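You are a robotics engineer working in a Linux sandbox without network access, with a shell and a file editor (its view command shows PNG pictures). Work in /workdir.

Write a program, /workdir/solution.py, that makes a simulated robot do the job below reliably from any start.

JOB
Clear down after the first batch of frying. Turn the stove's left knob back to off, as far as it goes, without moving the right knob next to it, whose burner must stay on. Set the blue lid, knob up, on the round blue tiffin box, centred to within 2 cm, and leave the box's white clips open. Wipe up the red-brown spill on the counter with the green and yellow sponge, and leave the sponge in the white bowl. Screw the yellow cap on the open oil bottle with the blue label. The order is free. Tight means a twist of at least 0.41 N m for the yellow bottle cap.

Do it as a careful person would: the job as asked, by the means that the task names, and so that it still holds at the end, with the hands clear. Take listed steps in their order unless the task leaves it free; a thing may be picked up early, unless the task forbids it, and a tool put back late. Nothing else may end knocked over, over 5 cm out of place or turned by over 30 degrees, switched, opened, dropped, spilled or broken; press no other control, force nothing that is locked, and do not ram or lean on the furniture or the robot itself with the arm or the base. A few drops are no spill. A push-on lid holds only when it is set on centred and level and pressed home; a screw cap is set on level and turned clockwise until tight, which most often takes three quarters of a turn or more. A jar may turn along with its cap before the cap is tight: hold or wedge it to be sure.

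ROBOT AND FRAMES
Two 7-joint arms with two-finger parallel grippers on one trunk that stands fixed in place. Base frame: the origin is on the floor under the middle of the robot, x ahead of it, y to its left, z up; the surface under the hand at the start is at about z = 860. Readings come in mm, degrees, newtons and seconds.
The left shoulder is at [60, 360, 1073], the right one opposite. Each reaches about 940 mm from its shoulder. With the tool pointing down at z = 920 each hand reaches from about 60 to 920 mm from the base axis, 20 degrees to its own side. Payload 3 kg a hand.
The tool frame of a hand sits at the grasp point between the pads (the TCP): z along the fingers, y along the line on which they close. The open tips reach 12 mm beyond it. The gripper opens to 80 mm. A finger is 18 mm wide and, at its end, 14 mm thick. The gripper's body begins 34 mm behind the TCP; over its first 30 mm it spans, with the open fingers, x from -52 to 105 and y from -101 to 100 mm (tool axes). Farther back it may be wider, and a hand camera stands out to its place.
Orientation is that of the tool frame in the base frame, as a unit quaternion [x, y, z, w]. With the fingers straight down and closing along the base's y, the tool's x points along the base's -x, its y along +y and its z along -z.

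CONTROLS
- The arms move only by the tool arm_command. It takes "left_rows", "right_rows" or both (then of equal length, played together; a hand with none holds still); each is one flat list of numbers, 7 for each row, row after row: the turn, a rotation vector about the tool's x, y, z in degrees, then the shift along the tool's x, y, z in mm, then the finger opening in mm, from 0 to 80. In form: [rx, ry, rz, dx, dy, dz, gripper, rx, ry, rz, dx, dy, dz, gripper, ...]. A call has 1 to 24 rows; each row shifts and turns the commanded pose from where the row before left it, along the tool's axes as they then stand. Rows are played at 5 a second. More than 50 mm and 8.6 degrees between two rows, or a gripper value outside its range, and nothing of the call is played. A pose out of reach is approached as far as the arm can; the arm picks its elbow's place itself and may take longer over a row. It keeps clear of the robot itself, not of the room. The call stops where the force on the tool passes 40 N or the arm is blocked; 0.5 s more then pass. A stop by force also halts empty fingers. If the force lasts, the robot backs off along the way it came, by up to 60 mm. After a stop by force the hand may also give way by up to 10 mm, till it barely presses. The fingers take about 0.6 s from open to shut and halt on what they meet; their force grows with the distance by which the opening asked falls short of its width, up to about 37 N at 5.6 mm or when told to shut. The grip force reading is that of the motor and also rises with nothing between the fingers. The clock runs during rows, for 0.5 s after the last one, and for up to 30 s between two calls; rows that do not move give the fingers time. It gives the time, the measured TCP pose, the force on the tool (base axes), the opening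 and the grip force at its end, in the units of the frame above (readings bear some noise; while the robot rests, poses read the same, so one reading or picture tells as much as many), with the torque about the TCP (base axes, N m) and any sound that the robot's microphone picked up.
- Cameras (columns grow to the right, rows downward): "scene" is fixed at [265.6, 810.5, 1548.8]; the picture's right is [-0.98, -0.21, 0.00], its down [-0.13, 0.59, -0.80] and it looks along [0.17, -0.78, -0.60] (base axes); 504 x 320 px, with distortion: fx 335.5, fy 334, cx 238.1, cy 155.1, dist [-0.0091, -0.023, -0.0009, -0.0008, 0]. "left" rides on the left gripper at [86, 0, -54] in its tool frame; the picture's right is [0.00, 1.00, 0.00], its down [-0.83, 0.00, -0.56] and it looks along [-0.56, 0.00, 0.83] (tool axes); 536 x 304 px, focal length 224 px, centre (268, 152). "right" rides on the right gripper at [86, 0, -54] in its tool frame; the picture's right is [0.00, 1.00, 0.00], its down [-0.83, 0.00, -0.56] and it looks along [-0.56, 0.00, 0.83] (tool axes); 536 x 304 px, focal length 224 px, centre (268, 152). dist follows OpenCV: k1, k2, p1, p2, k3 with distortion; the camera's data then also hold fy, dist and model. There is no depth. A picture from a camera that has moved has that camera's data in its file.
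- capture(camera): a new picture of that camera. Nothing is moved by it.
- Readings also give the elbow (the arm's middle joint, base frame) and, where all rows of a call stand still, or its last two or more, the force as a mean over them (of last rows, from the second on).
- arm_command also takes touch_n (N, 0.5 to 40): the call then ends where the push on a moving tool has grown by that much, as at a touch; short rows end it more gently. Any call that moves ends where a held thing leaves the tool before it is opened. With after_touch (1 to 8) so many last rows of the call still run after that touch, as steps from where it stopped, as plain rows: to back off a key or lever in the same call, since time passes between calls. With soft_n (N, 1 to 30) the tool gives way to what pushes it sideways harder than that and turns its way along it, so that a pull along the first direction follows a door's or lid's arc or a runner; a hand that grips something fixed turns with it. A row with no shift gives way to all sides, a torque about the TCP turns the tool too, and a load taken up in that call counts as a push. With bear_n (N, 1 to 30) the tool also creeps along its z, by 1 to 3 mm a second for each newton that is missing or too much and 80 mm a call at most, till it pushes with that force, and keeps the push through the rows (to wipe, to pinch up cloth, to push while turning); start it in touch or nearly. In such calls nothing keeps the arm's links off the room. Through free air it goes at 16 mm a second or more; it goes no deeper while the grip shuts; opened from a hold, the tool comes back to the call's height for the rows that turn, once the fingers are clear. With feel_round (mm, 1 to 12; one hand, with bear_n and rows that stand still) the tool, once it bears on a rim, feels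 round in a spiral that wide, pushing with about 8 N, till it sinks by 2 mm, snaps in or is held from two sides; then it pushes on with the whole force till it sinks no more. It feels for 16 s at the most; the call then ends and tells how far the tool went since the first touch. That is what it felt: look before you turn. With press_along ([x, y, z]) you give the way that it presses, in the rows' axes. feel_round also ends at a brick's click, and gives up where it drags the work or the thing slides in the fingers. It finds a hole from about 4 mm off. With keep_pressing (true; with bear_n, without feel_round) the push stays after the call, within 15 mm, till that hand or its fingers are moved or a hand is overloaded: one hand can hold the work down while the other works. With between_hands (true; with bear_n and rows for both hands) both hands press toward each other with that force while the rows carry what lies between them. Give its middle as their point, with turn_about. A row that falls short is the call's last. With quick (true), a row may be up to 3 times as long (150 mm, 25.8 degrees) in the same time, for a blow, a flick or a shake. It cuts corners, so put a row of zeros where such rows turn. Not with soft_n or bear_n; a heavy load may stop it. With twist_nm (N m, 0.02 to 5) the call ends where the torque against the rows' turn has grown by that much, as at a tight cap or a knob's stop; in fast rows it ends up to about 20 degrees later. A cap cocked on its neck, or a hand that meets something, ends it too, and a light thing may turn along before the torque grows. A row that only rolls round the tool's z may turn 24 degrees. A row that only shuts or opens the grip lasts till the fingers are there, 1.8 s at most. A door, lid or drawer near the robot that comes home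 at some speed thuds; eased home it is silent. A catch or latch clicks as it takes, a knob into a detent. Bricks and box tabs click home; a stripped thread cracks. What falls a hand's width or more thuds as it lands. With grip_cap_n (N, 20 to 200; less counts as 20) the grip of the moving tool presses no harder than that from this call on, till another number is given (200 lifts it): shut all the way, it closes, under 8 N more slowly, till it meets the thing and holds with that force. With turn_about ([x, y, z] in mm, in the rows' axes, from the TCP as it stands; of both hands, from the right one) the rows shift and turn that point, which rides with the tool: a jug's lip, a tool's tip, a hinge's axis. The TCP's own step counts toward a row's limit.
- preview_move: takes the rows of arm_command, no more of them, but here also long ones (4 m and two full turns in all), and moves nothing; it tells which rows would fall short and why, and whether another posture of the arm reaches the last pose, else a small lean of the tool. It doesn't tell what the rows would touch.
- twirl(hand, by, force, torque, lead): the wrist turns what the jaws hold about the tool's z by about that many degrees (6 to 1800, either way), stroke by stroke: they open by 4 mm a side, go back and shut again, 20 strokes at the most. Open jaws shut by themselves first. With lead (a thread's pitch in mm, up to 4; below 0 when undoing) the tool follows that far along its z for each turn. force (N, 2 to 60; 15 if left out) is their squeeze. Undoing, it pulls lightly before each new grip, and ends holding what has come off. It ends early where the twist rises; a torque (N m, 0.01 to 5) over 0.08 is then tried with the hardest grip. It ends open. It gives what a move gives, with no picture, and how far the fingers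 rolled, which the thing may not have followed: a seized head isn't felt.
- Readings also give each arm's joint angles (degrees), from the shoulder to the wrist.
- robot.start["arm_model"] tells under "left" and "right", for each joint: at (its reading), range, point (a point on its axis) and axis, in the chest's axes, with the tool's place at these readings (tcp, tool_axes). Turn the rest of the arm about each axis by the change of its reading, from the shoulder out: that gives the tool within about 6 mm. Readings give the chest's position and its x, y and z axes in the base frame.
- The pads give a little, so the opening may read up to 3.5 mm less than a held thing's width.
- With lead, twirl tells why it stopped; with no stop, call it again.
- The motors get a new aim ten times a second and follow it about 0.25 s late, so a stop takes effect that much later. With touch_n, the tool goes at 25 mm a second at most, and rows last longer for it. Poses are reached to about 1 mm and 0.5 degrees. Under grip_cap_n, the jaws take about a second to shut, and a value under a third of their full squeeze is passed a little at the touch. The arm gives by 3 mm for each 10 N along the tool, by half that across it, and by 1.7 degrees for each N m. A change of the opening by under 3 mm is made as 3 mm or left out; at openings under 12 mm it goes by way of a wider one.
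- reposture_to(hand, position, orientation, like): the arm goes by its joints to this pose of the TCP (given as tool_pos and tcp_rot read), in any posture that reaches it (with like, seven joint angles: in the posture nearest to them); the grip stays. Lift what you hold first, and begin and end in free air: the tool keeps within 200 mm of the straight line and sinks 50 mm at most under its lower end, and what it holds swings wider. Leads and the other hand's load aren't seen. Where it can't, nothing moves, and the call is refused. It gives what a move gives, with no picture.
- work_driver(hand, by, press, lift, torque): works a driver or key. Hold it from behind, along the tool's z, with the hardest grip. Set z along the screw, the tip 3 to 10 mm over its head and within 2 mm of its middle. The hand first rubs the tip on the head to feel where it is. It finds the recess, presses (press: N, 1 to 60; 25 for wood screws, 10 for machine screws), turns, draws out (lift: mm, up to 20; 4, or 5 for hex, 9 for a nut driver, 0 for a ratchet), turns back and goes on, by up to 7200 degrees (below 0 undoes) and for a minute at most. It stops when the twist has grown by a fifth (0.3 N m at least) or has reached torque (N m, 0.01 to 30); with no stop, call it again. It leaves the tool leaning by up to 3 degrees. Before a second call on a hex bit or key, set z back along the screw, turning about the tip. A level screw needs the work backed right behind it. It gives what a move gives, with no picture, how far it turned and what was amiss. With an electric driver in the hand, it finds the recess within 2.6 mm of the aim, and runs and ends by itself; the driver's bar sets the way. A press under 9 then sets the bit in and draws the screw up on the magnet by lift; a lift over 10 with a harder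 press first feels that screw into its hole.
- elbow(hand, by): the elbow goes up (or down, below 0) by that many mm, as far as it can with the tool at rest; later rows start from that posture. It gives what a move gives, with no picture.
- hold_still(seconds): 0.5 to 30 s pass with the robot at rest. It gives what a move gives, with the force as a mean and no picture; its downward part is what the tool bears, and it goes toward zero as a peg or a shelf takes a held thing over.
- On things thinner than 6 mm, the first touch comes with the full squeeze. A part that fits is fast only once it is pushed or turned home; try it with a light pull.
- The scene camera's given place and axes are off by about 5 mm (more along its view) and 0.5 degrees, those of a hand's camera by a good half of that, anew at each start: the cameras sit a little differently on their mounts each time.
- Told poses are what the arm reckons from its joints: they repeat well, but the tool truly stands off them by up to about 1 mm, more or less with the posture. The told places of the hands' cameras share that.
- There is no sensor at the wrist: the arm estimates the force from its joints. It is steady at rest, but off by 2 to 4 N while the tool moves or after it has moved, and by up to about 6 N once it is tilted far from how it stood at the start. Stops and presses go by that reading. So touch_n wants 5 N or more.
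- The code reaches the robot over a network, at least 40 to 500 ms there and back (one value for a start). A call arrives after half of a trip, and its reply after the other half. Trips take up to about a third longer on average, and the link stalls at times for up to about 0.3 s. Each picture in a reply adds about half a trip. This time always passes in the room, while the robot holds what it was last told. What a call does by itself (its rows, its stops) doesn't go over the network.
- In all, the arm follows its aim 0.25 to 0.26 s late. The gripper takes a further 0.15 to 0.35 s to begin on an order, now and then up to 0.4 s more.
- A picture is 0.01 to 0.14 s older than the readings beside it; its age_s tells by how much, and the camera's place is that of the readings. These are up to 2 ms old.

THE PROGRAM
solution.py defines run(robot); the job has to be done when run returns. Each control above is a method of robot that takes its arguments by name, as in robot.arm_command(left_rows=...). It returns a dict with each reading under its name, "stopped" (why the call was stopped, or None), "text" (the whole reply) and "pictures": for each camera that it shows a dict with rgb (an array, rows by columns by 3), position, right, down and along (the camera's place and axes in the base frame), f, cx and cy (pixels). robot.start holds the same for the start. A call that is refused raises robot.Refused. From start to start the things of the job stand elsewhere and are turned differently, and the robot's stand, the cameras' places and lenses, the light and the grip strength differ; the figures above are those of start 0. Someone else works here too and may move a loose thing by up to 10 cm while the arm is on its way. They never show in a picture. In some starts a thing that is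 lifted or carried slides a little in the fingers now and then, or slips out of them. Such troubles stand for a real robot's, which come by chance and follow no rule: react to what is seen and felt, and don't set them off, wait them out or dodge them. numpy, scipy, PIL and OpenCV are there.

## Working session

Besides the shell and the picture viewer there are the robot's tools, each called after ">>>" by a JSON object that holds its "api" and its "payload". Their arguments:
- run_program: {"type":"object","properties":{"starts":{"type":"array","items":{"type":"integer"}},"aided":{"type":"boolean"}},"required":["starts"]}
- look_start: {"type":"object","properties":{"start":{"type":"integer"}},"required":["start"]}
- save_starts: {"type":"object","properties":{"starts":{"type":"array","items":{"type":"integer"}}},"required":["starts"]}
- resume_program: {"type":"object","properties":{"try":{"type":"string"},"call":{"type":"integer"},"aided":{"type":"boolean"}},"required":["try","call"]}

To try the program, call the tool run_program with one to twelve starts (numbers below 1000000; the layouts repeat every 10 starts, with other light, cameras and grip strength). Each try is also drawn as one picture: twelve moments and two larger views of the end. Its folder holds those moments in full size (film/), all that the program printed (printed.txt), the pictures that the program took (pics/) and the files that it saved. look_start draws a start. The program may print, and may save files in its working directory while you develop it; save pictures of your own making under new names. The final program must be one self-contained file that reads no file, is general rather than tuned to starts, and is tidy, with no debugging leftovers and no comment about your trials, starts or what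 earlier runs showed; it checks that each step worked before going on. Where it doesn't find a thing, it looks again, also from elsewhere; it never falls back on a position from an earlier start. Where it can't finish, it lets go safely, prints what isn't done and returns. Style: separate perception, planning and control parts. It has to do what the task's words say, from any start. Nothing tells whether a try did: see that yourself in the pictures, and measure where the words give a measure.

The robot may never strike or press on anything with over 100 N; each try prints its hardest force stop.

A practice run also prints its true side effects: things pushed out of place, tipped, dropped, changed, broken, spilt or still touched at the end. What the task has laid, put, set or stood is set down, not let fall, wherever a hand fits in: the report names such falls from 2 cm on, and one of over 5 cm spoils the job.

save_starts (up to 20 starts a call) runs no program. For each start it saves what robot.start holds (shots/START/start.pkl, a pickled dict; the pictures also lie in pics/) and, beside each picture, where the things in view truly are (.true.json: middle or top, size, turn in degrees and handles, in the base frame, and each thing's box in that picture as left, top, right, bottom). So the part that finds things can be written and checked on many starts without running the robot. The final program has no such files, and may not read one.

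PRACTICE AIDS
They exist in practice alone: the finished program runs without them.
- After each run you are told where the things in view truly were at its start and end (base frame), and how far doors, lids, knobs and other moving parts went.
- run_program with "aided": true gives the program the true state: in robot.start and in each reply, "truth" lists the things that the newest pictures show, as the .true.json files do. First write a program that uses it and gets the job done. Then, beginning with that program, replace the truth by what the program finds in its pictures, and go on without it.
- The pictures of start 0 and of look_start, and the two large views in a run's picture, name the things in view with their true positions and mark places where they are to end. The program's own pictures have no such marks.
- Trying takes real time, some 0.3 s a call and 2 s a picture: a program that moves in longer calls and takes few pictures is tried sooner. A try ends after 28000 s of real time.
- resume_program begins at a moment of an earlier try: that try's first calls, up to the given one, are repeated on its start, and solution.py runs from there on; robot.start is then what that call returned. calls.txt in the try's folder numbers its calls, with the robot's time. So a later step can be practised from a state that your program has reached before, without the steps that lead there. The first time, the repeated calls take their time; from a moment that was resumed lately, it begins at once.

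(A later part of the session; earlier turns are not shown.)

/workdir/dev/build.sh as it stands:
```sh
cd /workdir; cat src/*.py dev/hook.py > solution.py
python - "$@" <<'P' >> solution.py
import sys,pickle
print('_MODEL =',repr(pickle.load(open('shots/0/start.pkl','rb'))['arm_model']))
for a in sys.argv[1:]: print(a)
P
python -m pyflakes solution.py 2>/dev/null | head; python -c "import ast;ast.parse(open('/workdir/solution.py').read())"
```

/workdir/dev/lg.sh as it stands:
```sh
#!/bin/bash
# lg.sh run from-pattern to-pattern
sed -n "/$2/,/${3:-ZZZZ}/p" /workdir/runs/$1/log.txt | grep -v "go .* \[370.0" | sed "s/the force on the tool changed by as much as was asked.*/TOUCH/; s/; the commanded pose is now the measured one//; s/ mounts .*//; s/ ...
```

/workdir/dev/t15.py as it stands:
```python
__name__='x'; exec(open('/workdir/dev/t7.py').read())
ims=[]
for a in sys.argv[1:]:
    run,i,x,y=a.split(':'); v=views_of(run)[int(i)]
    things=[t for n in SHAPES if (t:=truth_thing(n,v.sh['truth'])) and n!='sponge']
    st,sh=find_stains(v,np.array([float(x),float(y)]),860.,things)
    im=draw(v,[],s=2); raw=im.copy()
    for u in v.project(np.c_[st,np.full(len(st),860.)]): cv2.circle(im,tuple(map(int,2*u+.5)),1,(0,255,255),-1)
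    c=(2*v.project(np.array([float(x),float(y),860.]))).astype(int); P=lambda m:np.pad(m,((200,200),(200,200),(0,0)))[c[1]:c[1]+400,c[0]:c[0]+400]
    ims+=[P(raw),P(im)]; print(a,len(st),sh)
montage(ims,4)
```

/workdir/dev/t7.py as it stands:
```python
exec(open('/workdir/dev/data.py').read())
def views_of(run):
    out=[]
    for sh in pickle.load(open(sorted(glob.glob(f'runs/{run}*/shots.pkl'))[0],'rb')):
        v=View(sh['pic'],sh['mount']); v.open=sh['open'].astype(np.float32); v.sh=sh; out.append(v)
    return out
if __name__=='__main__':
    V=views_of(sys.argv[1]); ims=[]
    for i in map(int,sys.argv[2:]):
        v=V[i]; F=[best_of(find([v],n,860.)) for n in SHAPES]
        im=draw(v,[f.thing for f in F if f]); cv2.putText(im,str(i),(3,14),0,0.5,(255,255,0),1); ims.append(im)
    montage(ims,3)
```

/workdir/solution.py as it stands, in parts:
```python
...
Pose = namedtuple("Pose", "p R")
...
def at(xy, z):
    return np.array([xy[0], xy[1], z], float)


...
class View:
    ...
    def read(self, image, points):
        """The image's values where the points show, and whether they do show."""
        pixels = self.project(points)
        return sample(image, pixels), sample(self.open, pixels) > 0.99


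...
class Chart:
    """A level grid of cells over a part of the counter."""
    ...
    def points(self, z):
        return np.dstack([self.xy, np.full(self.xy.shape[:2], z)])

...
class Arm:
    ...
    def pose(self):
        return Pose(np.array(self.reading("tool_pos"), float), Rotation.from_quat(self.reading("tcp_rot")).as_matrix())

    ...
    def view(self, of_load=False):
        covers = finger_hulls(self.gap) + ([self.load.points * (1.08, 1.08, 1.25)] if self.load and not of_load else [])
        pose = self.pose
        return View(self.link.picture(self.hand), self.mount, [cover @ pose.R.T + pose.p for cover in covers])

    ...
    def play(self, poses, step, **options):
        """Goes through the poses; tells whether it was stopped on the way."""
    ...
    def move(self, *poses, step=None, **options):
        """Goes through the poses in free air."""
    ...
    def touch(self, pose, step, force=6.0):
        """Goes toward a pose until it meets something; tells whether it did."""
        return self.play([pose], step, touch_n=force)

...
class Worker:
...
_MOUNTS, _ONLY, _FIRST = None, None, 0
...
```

View /workdir/runs/024_start100/film.png

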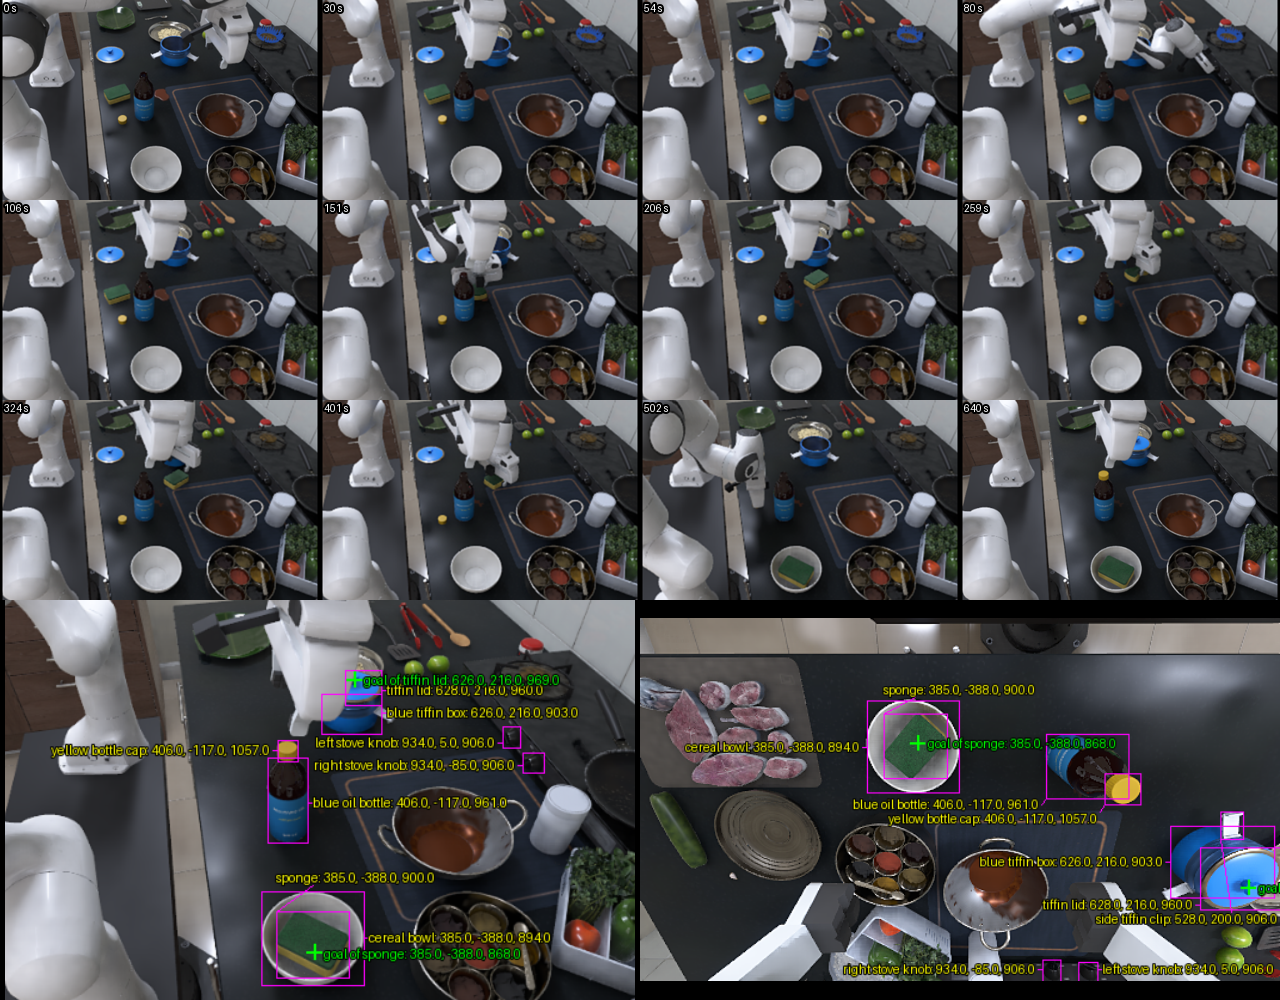

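```bash
cd /workdir; grep -E "find_stains" runs/024_start100/log.txt | head -20; python dev/t15.py 024_start100:30:499:-18 024_start100:32:499:-18 024_start106:30:501:78 024_start106:32:501:78
```

```text
   find_stains (1877, [500.0, -17.5], 1.0)
   find_stains (482, [517.5, -29.7], 0.38)
   find_stains (165, [482.9, -75.5], 0.99)
   find_stains (646, [471.4, -57.6], 0.96)
   find_stains (0, '', 0.33)
   find_stains (622, [471.0, -57.4], 0.96)
   find_stains (0, '', 0.33)
   find_stains (608, [471.2, -57.5], 0.95)
   find_stains (0, '', 0.32)
   find_stains (603, [471.1, -57.2], 0.95)
   find_stains (0, '', 0.32)
   find_stains (606, [470.9, -56.8], 0.95)
   find_stains (0, '', 0.32)
   find_stains (611, [471.5, -57.5], 0.95)
   find_stains (0, '', 0.32)
024_start100:30:499:-18 161 0.9940357852882704
024_start100:32:499:-18 681 1.0
024_start106:30:501:78 16 0.9992047713717693
024_start106:32:501:78 0 0.9308151093439364
```

View /workdir/dev/a.png

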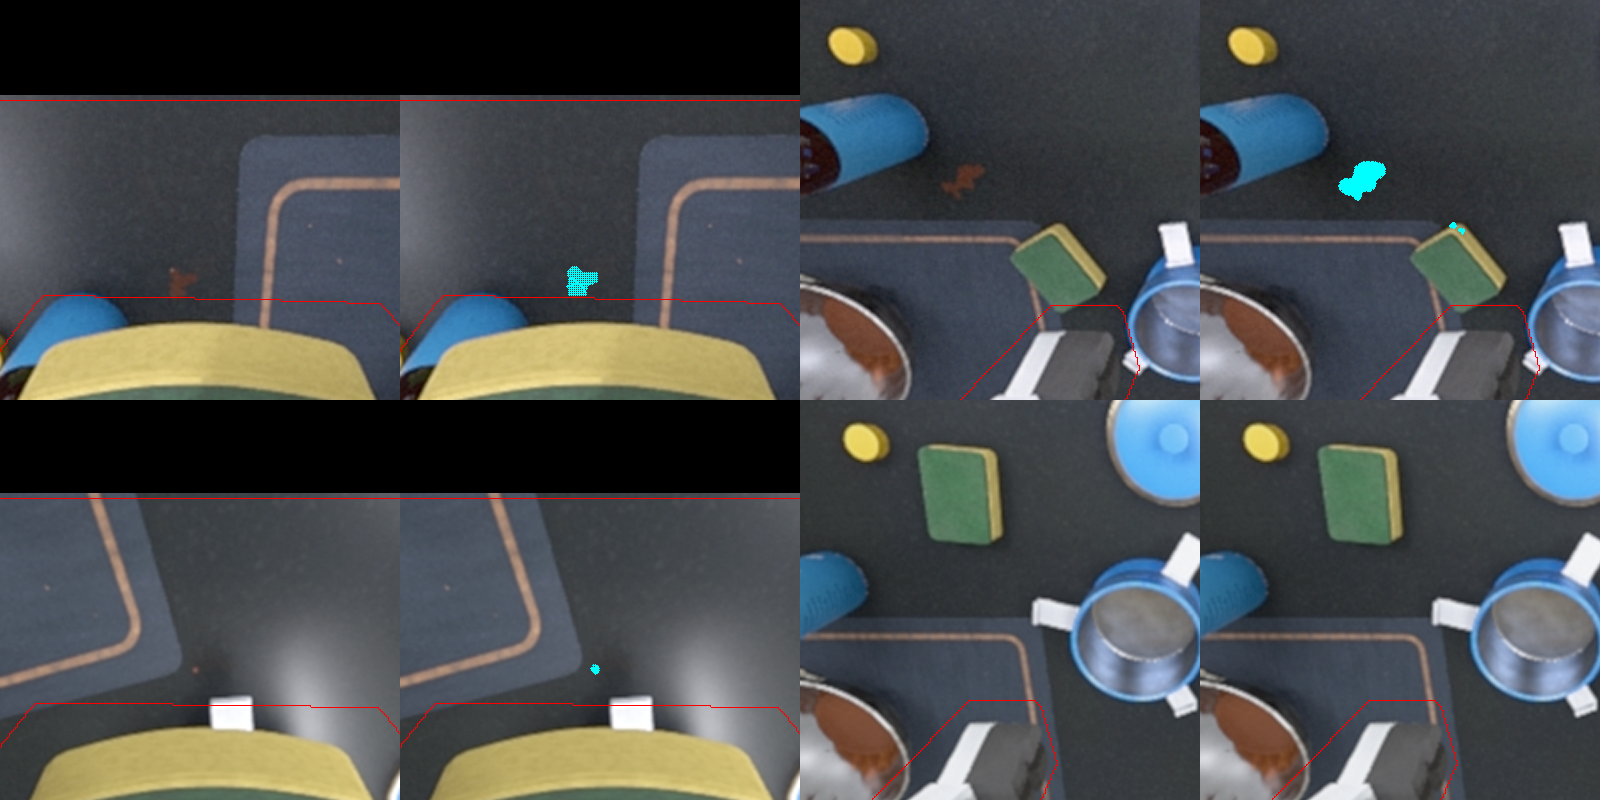

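```bash
cd /workdir; cat > dev/exp_wipe.py <<'E'

def run(robot):
    robot.start.setdefault('arm_model', _MODEL)
    w = Worker(robot); arm = w.arms[0]; arm.opening = 32; arm.mount = np.array(_MOUNTS[0])
    R = arm.pose.R; ims = []
    def look(tag):
        p = arm.pose.p.copy()
        arm.move(Pose(at(p, 930), R), Pose(np.array([505, -5, 1000.]), R), Pose(np.array([505, -65, 1140.]), R), step=25) if False else arm.move(Pose(at(p, 930), R), Pose(np.array([510, 0, 1100.]), R), Pose(np.array([505, -65, 1140.]), R), step=30)
        v = arm.view()
        ch = Chart((400, -120), (600, 80), 0.5); P = ch.points(860.5)
        im = np.dstack([v.read(v.rgb[..., k].astype(float), P)[0] for k in range(3)])
        im = (255 * (im / 255) ** .6).astype(np.uint8).copy(); cv2.putText(im, tag, (3, 14), 0, .5, (255, 255, 0), 1)
        ims.append(im)
        arm.move(Pose(np.array([510, 0, 1100.]), R), Pose(np.array([500, -3, 930.]), R), step=30)
    def down(x, y):
        arm.move(Pose(np.array([x, y, 893.]), R), step=15); arm.touch(Pose(np.array([x, y, 883.]), R), 2.5, force=10)
    def press(pts, step=12):
        arm.play([Pose(at(p, arm.aim.p[2]), R) for p in pts], step, bear_n=6)
    exec(_EXP)
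    while len(ims) % 4: ims.append(ims[0] * 0)
    cv2.imwrite('exp.png', np.vstack([np.hstack(ims[i:i + 4]) for i in range(0, len(ims), 4)])[:, :, ::-1])
E
M=$(grep "===== wipe" runs/024_start100/log.txt | head -1 | sed 's/.*mounts //; s/ counter.*//'); bash dev/build.sh "_MOUNTS=$M"; cat dev/exp_wipe.py >> solution.py; cat >> solution.py <<'E'
_EXP='''
look('before')
down(500,-3); press([(500,-3)]*2); look('dab short')
down(500,-3); press([(500,-3)]*8); look('dab 8')
down(500,-3); press([(500,-3)]*24); look('dab 24')
down(485,-3); press([(485,-3)]*8); look('dab x-15')
down(515,-3); press([(515,-3)]*8); look('dab x+15')
down(500,-20); press([(500,-20),(500,10)]); look('stroke +y')
down(505,-25); press([(505,-25)]*8); look('dab y-25')
'''
E
```

```text
(no output)
```

>>> {"api": "resume_program", "payload": {"try": "runs/024_start100", "call": 77, "aided": true}}

```text
start 100: the program ran to its end; ended at 222 s after 45 calls; force stops 0; side effects: sponge is still touched; sponge was laid on the spill, not wiped over it; picture: runs/025_start100/film.png
truly, at the start (base frame, mm): left stove knob middle [934.0, 5.0, 906.0], turned to 90.0 degrees (shut 0.0, open 170.0); tiffin lid middle [325.0, 308.0, 879.0], turned 164.0 degrees; blue tiffin box middle [626.0, 216.0, 903.0], turned -175.0 degrees; sponge middle [319.0, 7.0, 876.0]; mixing bowl top [385.0, -388.0, 868.0], turned -125.0 degrees; blue oil bottle middle [406.0, -117.0, 961.0], turned -8.0 degrees; right stove knob middle [934.0, -85.0, 906.0], turned to 90.0 degrees (shut 0.0, open 170.0); kadai pan middle [674.0, -240.0, 908.0], turned -90.0 degrees; side tiffin clip middle [528.0, 200.0, 906.0], turned to 100.0 degrees (shut 0.0, open 100.0); front tiffin clip middle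 [667.0, 307.0, 906.0], turned to 100.0 degrees (shut 0.0, open 100.0); mustard cup middle [602.0, -401.0, 885.0], turned -90.0 degrees; back tiffin clip middle [694.0, 144.0, 906.0], turned to 100.0 degrees (shut 0.0, open 100.0); salt jar lid middle [879.0, -256.0, 967.0], turned -90.0 degrees; coriander cup middle [663.0, -411.0, 885.0], turned -90.0 degrees; blue work mat middle [734.0, -183.0, 861.0], turned -90.0 degrees; cumin cup middle [563.0, -449.0, 885.0], turned -90.0 degrees
truly, at the end (base frame, mm): left stove knob middle [934.0, 5.0, 906.0], turned to 1.7 degrees (shut 0.0, open 170.0); tiffin lid middle [325.0, 308.0, 879.0], turned 164.0 degrees; blue tiffin box middle [626.0, 216.0, 903.0], turned -175.0 degrees; sponge middle [500.0, -2.0, 916.0]; mixing bowl top [385.0, -388.0, 868.0], turned -125.0 degrees; blue oil bottle middle [406.0, -117.0, 961.0], turned -8.0 degrees; right stove knob middle [934.0, -85.0, 906.0], turned to 90.0 degrees (shut 0.0, open 170.0); side tiffin clip middle [528.0, 200.0, 906.0], turned to 100.0 degrees (shut 0.0, open 100.0); yellow bottle cap middle [320.0, -130.0, 868.0], turned -90.0 degrees; back tiffin clip middle [694.0, 144.0, 906.0], turned to 100.0 degrees (shut 0.0, open 100.0); kadai pan middle [674.0, -240.0, 908.0], turned -90.0 degrees; blue work mat middle [734.0, -183.0, 861.0], turned -90.0 degrees; bag of flour middle [461.0, 84.0, 568.0], turned -90.0 degrees; cereal bowl middle [385.0, -388.0, 894.0], turned -125.0 degrees; mustard cup middle [602.0, -401.0, 885.0], turned -90.0 degrees; coriander cup middle [663.0, -411.0, 885.0], turned -90.0 degrees
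truly, parts that move: left stove knob turns from 0 (shut) to 170 (open) degrees: 90 at the start, -0 to 90 on the way, 1.7 at the end; right stove knob turns from 0 (shut) to 170 (open) degrees: 90 at the start, 90 to 90 on the way, 90 at the end; side tiffin clip turns from 0 (shut) to 100 (open) degrees: 100 at the start, 100 to 100 on the way, 100 at the end; front tiffin clip turns from 0 (shut) to 100 (open) degrees: 100 at the start, 100 to 100 on the way, 100 at the end; back tiffin clip turns from 0 (shut) to 100 (open) degrees: 100 at the start, 100 to 100 on the way, 100 at the end; top counter unit drawer slides from 0 (shut) to 475 (open) mm: 0 at the start, 0 to 0 on the way, 0 at the end; left counter cupboard door turns from 0 (shut) to 108 (open) degrees: 0 at the start, 0 to 0 on the way, 0 at the end
```

View /workdir/runs/025_start100/exp.png

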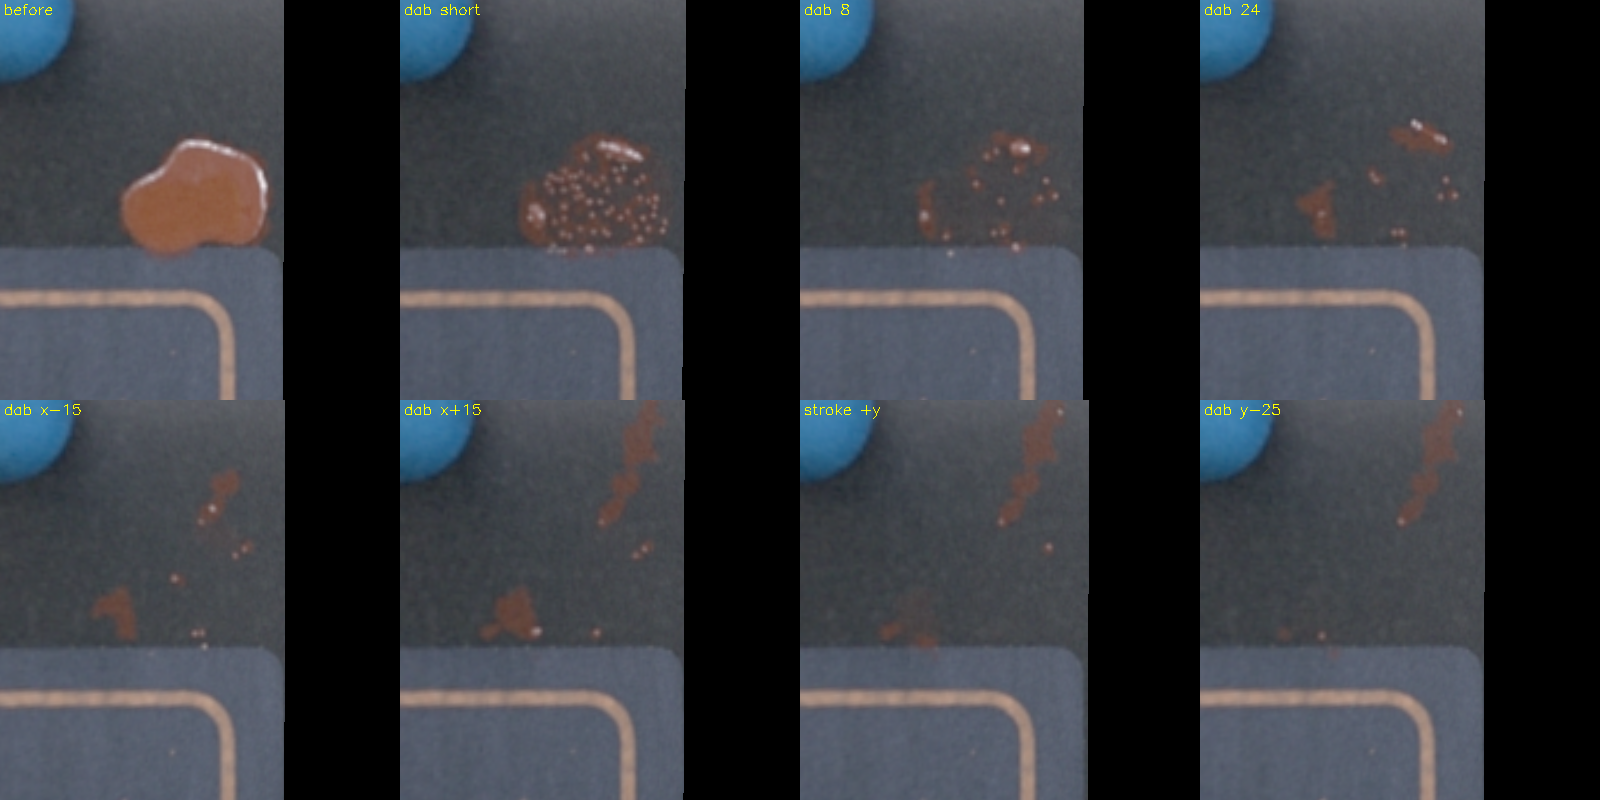

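```bash
cd /workdir; cat > dev/exp.sh <<'F'
cd /workdir; M=$(grep "===== wipe" runs/024_start100/log.txt | head -1 | sed 's/.*mounts //; s/ counter.*//'); bash dev/build.sh "_MOUNTS=$M"; cat dev/exp_wipe.py >> solution.py; echo "_EXP='''" >> solution.py; cat >> solution.py; echo "'''" >> solution.py
F
bash dev/exp.sh <<'E'
for x,y in ((500,-17),(488,-10),(512,-24),(488,-22),(512,-8)):
    down(x,y); press([(x,y)]*8); arm.move(Pose(np.array([x,y,893.]),R))
look('5 dabs')
down(503,-20); press([(503,-20),(503,25),(503,-20)]); look('2 strokes 45')
E
```

```text
(no output)
```

>>> {"api": "resume_program", "payload": {"try": "runs/024_start100", "call": 77, "aided": true}}

```text
start 100: the program ran to its end; ended at 186 s after 29 calls; force stops 0; side effects: sponge is still touched; picture: runs/026_start100/film.png
truly, at the start (base frame, mm): left stove knob middle [934.0, 5.0, 906.0], turned to 90.0 degrees (shut 0.0, open 170.0); tiffin lid middle [325.0, 308.0, 879.0], turned 164.0 degrees; blue tiffin box middle [626.0, 216.0, 903.0], turned -175.0 degrees; sponge middle [319.0, 7.0, 876.0]; mixing bowl top [385.0, -388.0, 868.0], turned -125.0 degrees; blue oil bottle middle [406.0, -117.0, 961.0], turned -8.0 degrees; right stove knob middle [934.0, -85.0, 906.0], turned to 90.0 degrees (shut 0.0, open 170.0); kadai pan middle [674.0, -240.0, 908.0], turned -90.0 degrees; side tiffin clip middle [528.0, 200.0, 906.0], turned to 100.0 degrees (shut 0.0, open 100.0); front tiffin clip middle [667.0, 307.0, 906.0], turned to 100.0 degrees (shut 0.0, open 100.0); mustard cup middle [602.0, -401.0, 885.0], turned -90.0 degrees; back tiffin clip middle [694.0, 144.0, 906.0], turned to 100.0 degrees (shut 0.0, open 100.0); salt jar lid middle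 [879.0, -256.0, 967.0], turned -90.0 degrees; coriander cup middle [663.0, -411.0, 885.0], turned -90.0 degrees; blue work mat middle [734.0, -183.0, 861.0], turned -90.0 degrees; cumin cup middle [563.0, -449.0, 885.0], turned -90.0 degrees
truly, at the end (base frame, mm): left stove knob middle [934.0, 5.0, 906.0], turned to 1.7 degrees (shut 0.0, open 170.0); tiffin lid middle [325.0, 308.0, 879.0], turned 164.0 degrees; blue tiffin box middle [626.0, 216.0, 903.0], turned -175.0 degrees; sponge middle [500.0, -2.0, 917.0]; mixing bowl top [385.0, -388.0, 868.0], turned -125.0 degrees; blue oil bottle middle [406.0, -117.0, 961.0], turned -8.0 degrees; right stove knob middle [934.0, -85.0, 906.0], turned to 90.0 degrees (shut 0.0, open 170.0); side tiffin clip middle [528.0, 200.0, 906.0], turned to 100.0 degrees (shut 0.0, open 100.0); yellow bottle cap middle [320.0, -130.0, 868.0], turned -90.0 degrees; back tiffin clip middle [694.0, 144.0, 906.0], turned to 100.0 degrees (shut 0.0, open 100.0); kadai pan middle [674.0, -240.0, 908.0], turned -90.0 degrees; blue work mat middle [734.0, -183.0, 861.0], turned -90.0 degrees; bag of flour middle [461.0, 84.0, 568.0], turned -90.0 degrees; cereal bowl middle [385.0, -388.0, 894.0], turned -125.0 degrees; mustard cup middle [602.0, -401.0, 885.0], turned -90.0 degrees; coriander cup middle [663.0, -411.0, 885.0], turned -90.0 degrees
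truly, parts that move: left stove knob turns from 0 (shut) to 170 (open) degrees: 90 at the start, 1.7 to 90 on the way, 1.7 at the end; right stove knob turns from 0 (shut) to 170 (open) degrees: 90 at the start, 90 to 90 on the way, 90 at the end; side tiffin clip turns from 0 (shut) to 100 (open) degrees: 100 at the start, 100 to 100 on the way, 100 at the end; front tiffin clip turns from 0 (shut) to 100 (open) degrees: 100 at the start, 100 to 100 on the way, 100 at the end; back tiffin clip turns from 0 (shut) to 100 (open) degrees: 100 at the start, 100 to 100 on the way, 100 at the end
```

View /workdir/runs/026_start100/exp.png

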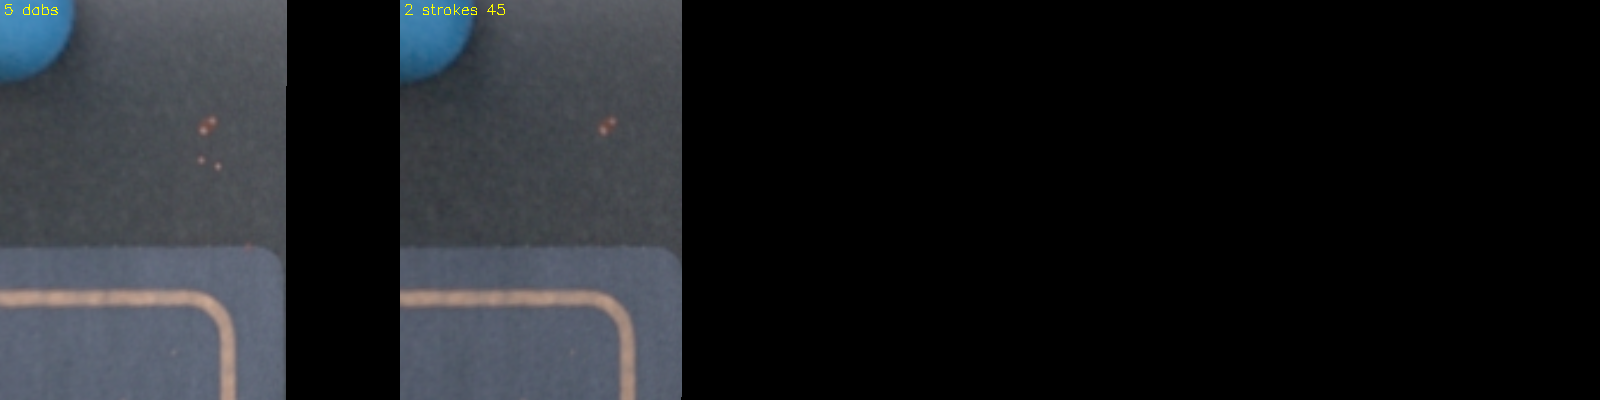

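```bash
cd /workdir; W=200 dev/lg.sh 024_start8 "= leave" "= screw" | grep -vE "note (box|lid|bottle|cap)"| head -70; grep -c "left the tool" runs/02[134]*/log.txt | tr '\n' ' '
```

```text
===== leave the sponge in the bowl after call 110
   go left merit 21 [603.3,105.3,882.9] yaw -55 tilt 0 [20,19,4,115,-2,44,-27]
111 t222 l n15  [603.3,105.8,923.1] gap 33.3 9.3 F [1,-1,1] q [24,19,0,116,-1,44,-28] 
112 t223 l n2  [603.7,106.1,897.2] gap 33.3 9.5 F [1,-1,0] q [26,21,-1,116,0,41,-29] 
113 t224 l n1  [603,105,897.2] gap 33.3 8.8 F [2,0,0] q [26,21,-1,116,0,40,-29] 
114 t227 l n16 {'touch_n': 6.0} [603.7,104.5,884.6] gap 33.3 9.8 F [-0,-0,2] q [26,23,-1,116,0,39,-29] stopped in row 12 (left hand): TOUCH
115 t228 l n1 {'grip_cap_n': 200.0} [603.7,104.7,883.5] gap 72.5 0.0 F [1,-0,-1] q [26,23,-1,116,0,39,-29] 
116 t230 l n5  [602.9,105,943.7] gap 72.5 0.0 F [1,1,-0] q [26,17,-1,115,0,46,-29] 
117 t232 l n5  [603.3,104.5,1124.2] gap 72.5 0.1 F [0,-0,-1] q [25,7,0,101,0,70,-29] 
118 t234 repos l n0  [369.7,310.7,1290.1] gap 72.5 0.1 F [1,0,-1] q [8,-32,0,116,1,108,8] 
   go right merit 21 [603.5,105.1,884.3] yaw -55 tilt 0 [40,31,0,65,0,82,95]
119 t237 repos r n0  [603.8,105.6,1125.2] gap 79.9 0.1 F [-2,-1,0] q [39,31,1,65,0,82,95] 
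120 shot 34 right
   note sponge [604,107.3,860.3] 124 err [1,1.3,-1.7]
121 t240 r n7  [603.8,106.7,964.2] gap 79.9 0.0 F [-3,0,0] q [39,35,1,82,0,61,95] 
122 shot 35 right
   note sponge [603.8,106.9,860.3] 125 err [0.8,0.9,-1.7]
123 t242 r n2  [603.8,106.8,915.8] gap 79.9 0.1 F [-2,2,-1] q [39,39,1,84,0,56,95] 
124 shot 36 right
   note sponge [604.1,106.4,860.3] 124 err [1.1,0.4,-1.7]
125 t244 r n1  [604,105.6,916.4] gap 79.9 0.1 F [-2,1,-1] q [39,38,1,84,0,56,95] 
126 t246 r n8 {'touch_n': 10} [604,106,884.2] gap 79.9 0.1 F [-4,1,2] q [39,41,1,85,0,53,95] 
127 t249 r n1 {'grip_cap_n': 25} [604,106.2,884.7] gap 31.4 10.3 F [-4,0,2] q [39,41,1,85,0,53,95] 
128 t250 r n4  [604.2,106.2,887] gap 34.0 9.2 F [-2,0,-0] q [39,41,1,85,0,53,95] stopped in row 1 (right hand): the held thing left the tool
129 t251 r n4  [603.9,106.2,913.6] gap 33.7 9.0 F [-2,1,1] q [39,39,1,84,0,55,95] stopped in row 3 (right hand): the held thing left the tool
TROUBLE the right hand was stopped short: stopped in row 3 (right hand): the held thing left the tool
130 t252 l n1 {'grip_cap_n': 200.0} [370.1,309.9,1290.3] gap 79.9 0.1 F [1,-0,-0] q [8,-32,0,115,1,108,8] 
   go right merit 26 [603.1,106.1,884.7] yaw 56 tilt 0 [39,38,1,84,0,57,-14]
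131 t257 r n18  [603.7,105.9,924.9] gap 33.3 10.0 F [-3,-1,1] q [25,39,19,84,-14,58,-7] 
132 t258 r n2  [604.3,106.4,898.2] gap 33.3 10.0 F [-4,1,-0] q [26,42,18,84,-14,55,-6] 
133 t259 r n1  [602.6,105.4,898.8] gap 33.3 9.9 F [-3,1,1] q [26,42,18,84,-14,56,-7] 
134 t263 r n16 {'touch_n': 6.0} [603.5,106.3,882.4] gap 33.3 9.9 F [-2,-0,2] q [26,43,18,84,-15,54,-6] stopped in row 16 (right hand): TOUCH
135 t264 r n1 {'grip_cap_n': 200.0} [602.5,105.9,881.5] gap 72.2 0.0 F [-2,-1,-0] q [26,43,18,84,-15,54,-6] 
136 t266 r n4  [602.5,106,941.6] gap 72.2 0.0 F [-2,0,-1] q [25,38,19,83,-13,60,-7] 
137 t267 r n5  [602.5,105.6,1124.8] gap 72.2 0.2 F [-1,1,1] q [27,33,20,65,-11,83,-9] 
138 t270 repos r n0  [369.7,-310.5,1290.5] gap 72.2 0.0 F [-2,2,-2] q [7,-32,0,115,1,108,8] 
===== leave the sponge in the bowl after call 138
139 shot 37 left
140 shot 38 right
   note sponge [602.8,107.5,860.3] 57 err [0.8,1.5,-1.7]
   note bowl [416.2,-319.2,860.3] 0 err [0.2,0.8,0.3]
   lies_in_bowl False
   go right merit 27 [602.8,107.5,884.3] yaw 57 tilt 0 [40,31,0,65,0,82,-16]
141 t275 repos r n0  [602.8,107.7,1125.8] gap 72.2 0.1 F [-2,0,2] q [39,32,2,64,-1,83,-15] 
142 shot 39 right
   note sponge [603.2,106.3,860.3] 57 err [1.2,0.3,-1.7]
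143 t278 r n7  [603,106.9,964.2] gap 79.9 0.0 F [-2,-2,0] q [38,35,2,82,-1,61,-15] 
144 shot 40 right
   note sponge [603.1,106.9,860.3] 57 err [1.1,0.9,-1.7]
145 t280 r n2  [603,107,915.9] gap 79.9 0.0 F [-3,0,1] q [38,39,2,84,-2,56,-15] 
146 shot 41 right
   note sponge [602.7,107,860.3] 57 err [0.7,1,-1.7]
147 t282 r n1  [603,107,916] gap 79.9 0.1 F [-3,-0,1] q [38,38,2,84,-2,56,-15] 
148 t284 r n8 {'touch_n': 10} [601.9,107.4,883.5] gap 79.9 0.1 F [-3,0,2] q [39,41,1,85,-1,53,-15] 
149 t287 r n1 {'grip_cap_n': 25} [602.9,106.9,884.6] gap 31.4 10.6 F [-3,0,1] q [39,41,1,85,-1,53,-15] 
150 t288 r n4  [602.4,107.2,929.4] gap 31.1 10.4 F [-2,-2,-1] q [39,37,1,84,-1,57,-15] stopped in row 4 (right hand): the held thing left the tool
151 t290 r n1  [602.3,107.2,929.2] gap 33.3 9.8 F [-1,-1,-2] q [39,37,1,84,-1,57,-15] 
   go right merit 26 [416.1,-319.3,903.6] yaw 27 tilt 0 [5,-28,1,158,0,49,-21]
152 t296 r n24  [425.1,-296.5,1069.2] gap 33.3 9.8 F [-2,-1,1] q [22,-32,-11,149,-6,62,-13] 
153 t297 r n4  [415.9,-318.9,998.2] gap 33.3 10.0 F [-1,1,2] q [19,-28,-13,158,-8,50,-14] 
154 shot 42 right
155 shot 43 left
   note bowl [416.6,-319.2,860.3] 0 err [0.6,0.8,0.3]
156 t300 r n5  [415.4,-318.9,928.3] gap 33.3 10.0 F [-4,-0,-1] q [20,-19,-15,162,-8,35,-14] 
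157 t303 r n11 {'touch_n': 6.0} [415.8,-319.4,903.4] gap 33.3 9.8 F [-2,-0,0] q [20,-14,-15,163,-7,30,-15] 
158 t305 r n1 {'grip_cap_n': 200.0} [415.8,-319.4,903.4] gap 72.2 0.0 F [-2,-0,-0] q [20,-14,-15,163,-7,30,-15] 
159 t306 r n4  [415,-319,962.7] gap 72.2 0.0 F [-2,-0,1] q [20,-24,-15,161,-9,43,-13] 
160 t308 r n2  [415.3,-318.3,1043.1] gap 72.2 0.0 F [-1,-1,0] q [20,-33,-13,154,-8,58,-13] 
161 shot 44 right
   lies_in_bowl True
runs/021_start1/log.txt:1 runs/021_start14/log.txt:0 runs/021_start2/log.txt:0 runs/021_start5/log.txt:0 runs/021_start7/log.txt:0 runs/023_start4/log.txt:1 runs/023_start5/log.txt:0 runs/023_start6/log.txt:1 runs/023_start7/log.txt:0 runs/023_start8/log.txt:9 runs/023_start9/log.txt:0 runs/024_start100/log.txt:0 runs/024_start101/log.txt:0 runs/024_start102/log.txt:0 runs/024_start103/log.txt:2 runs/024_start104/log.txt:0 runs/024_start105/log.txt:0 runs/024_start106/log.txt:1 runs/024_start107/log.txt:1 runs/024_start109/log.txt:1 runs/024_start8/log.txt:5 
```

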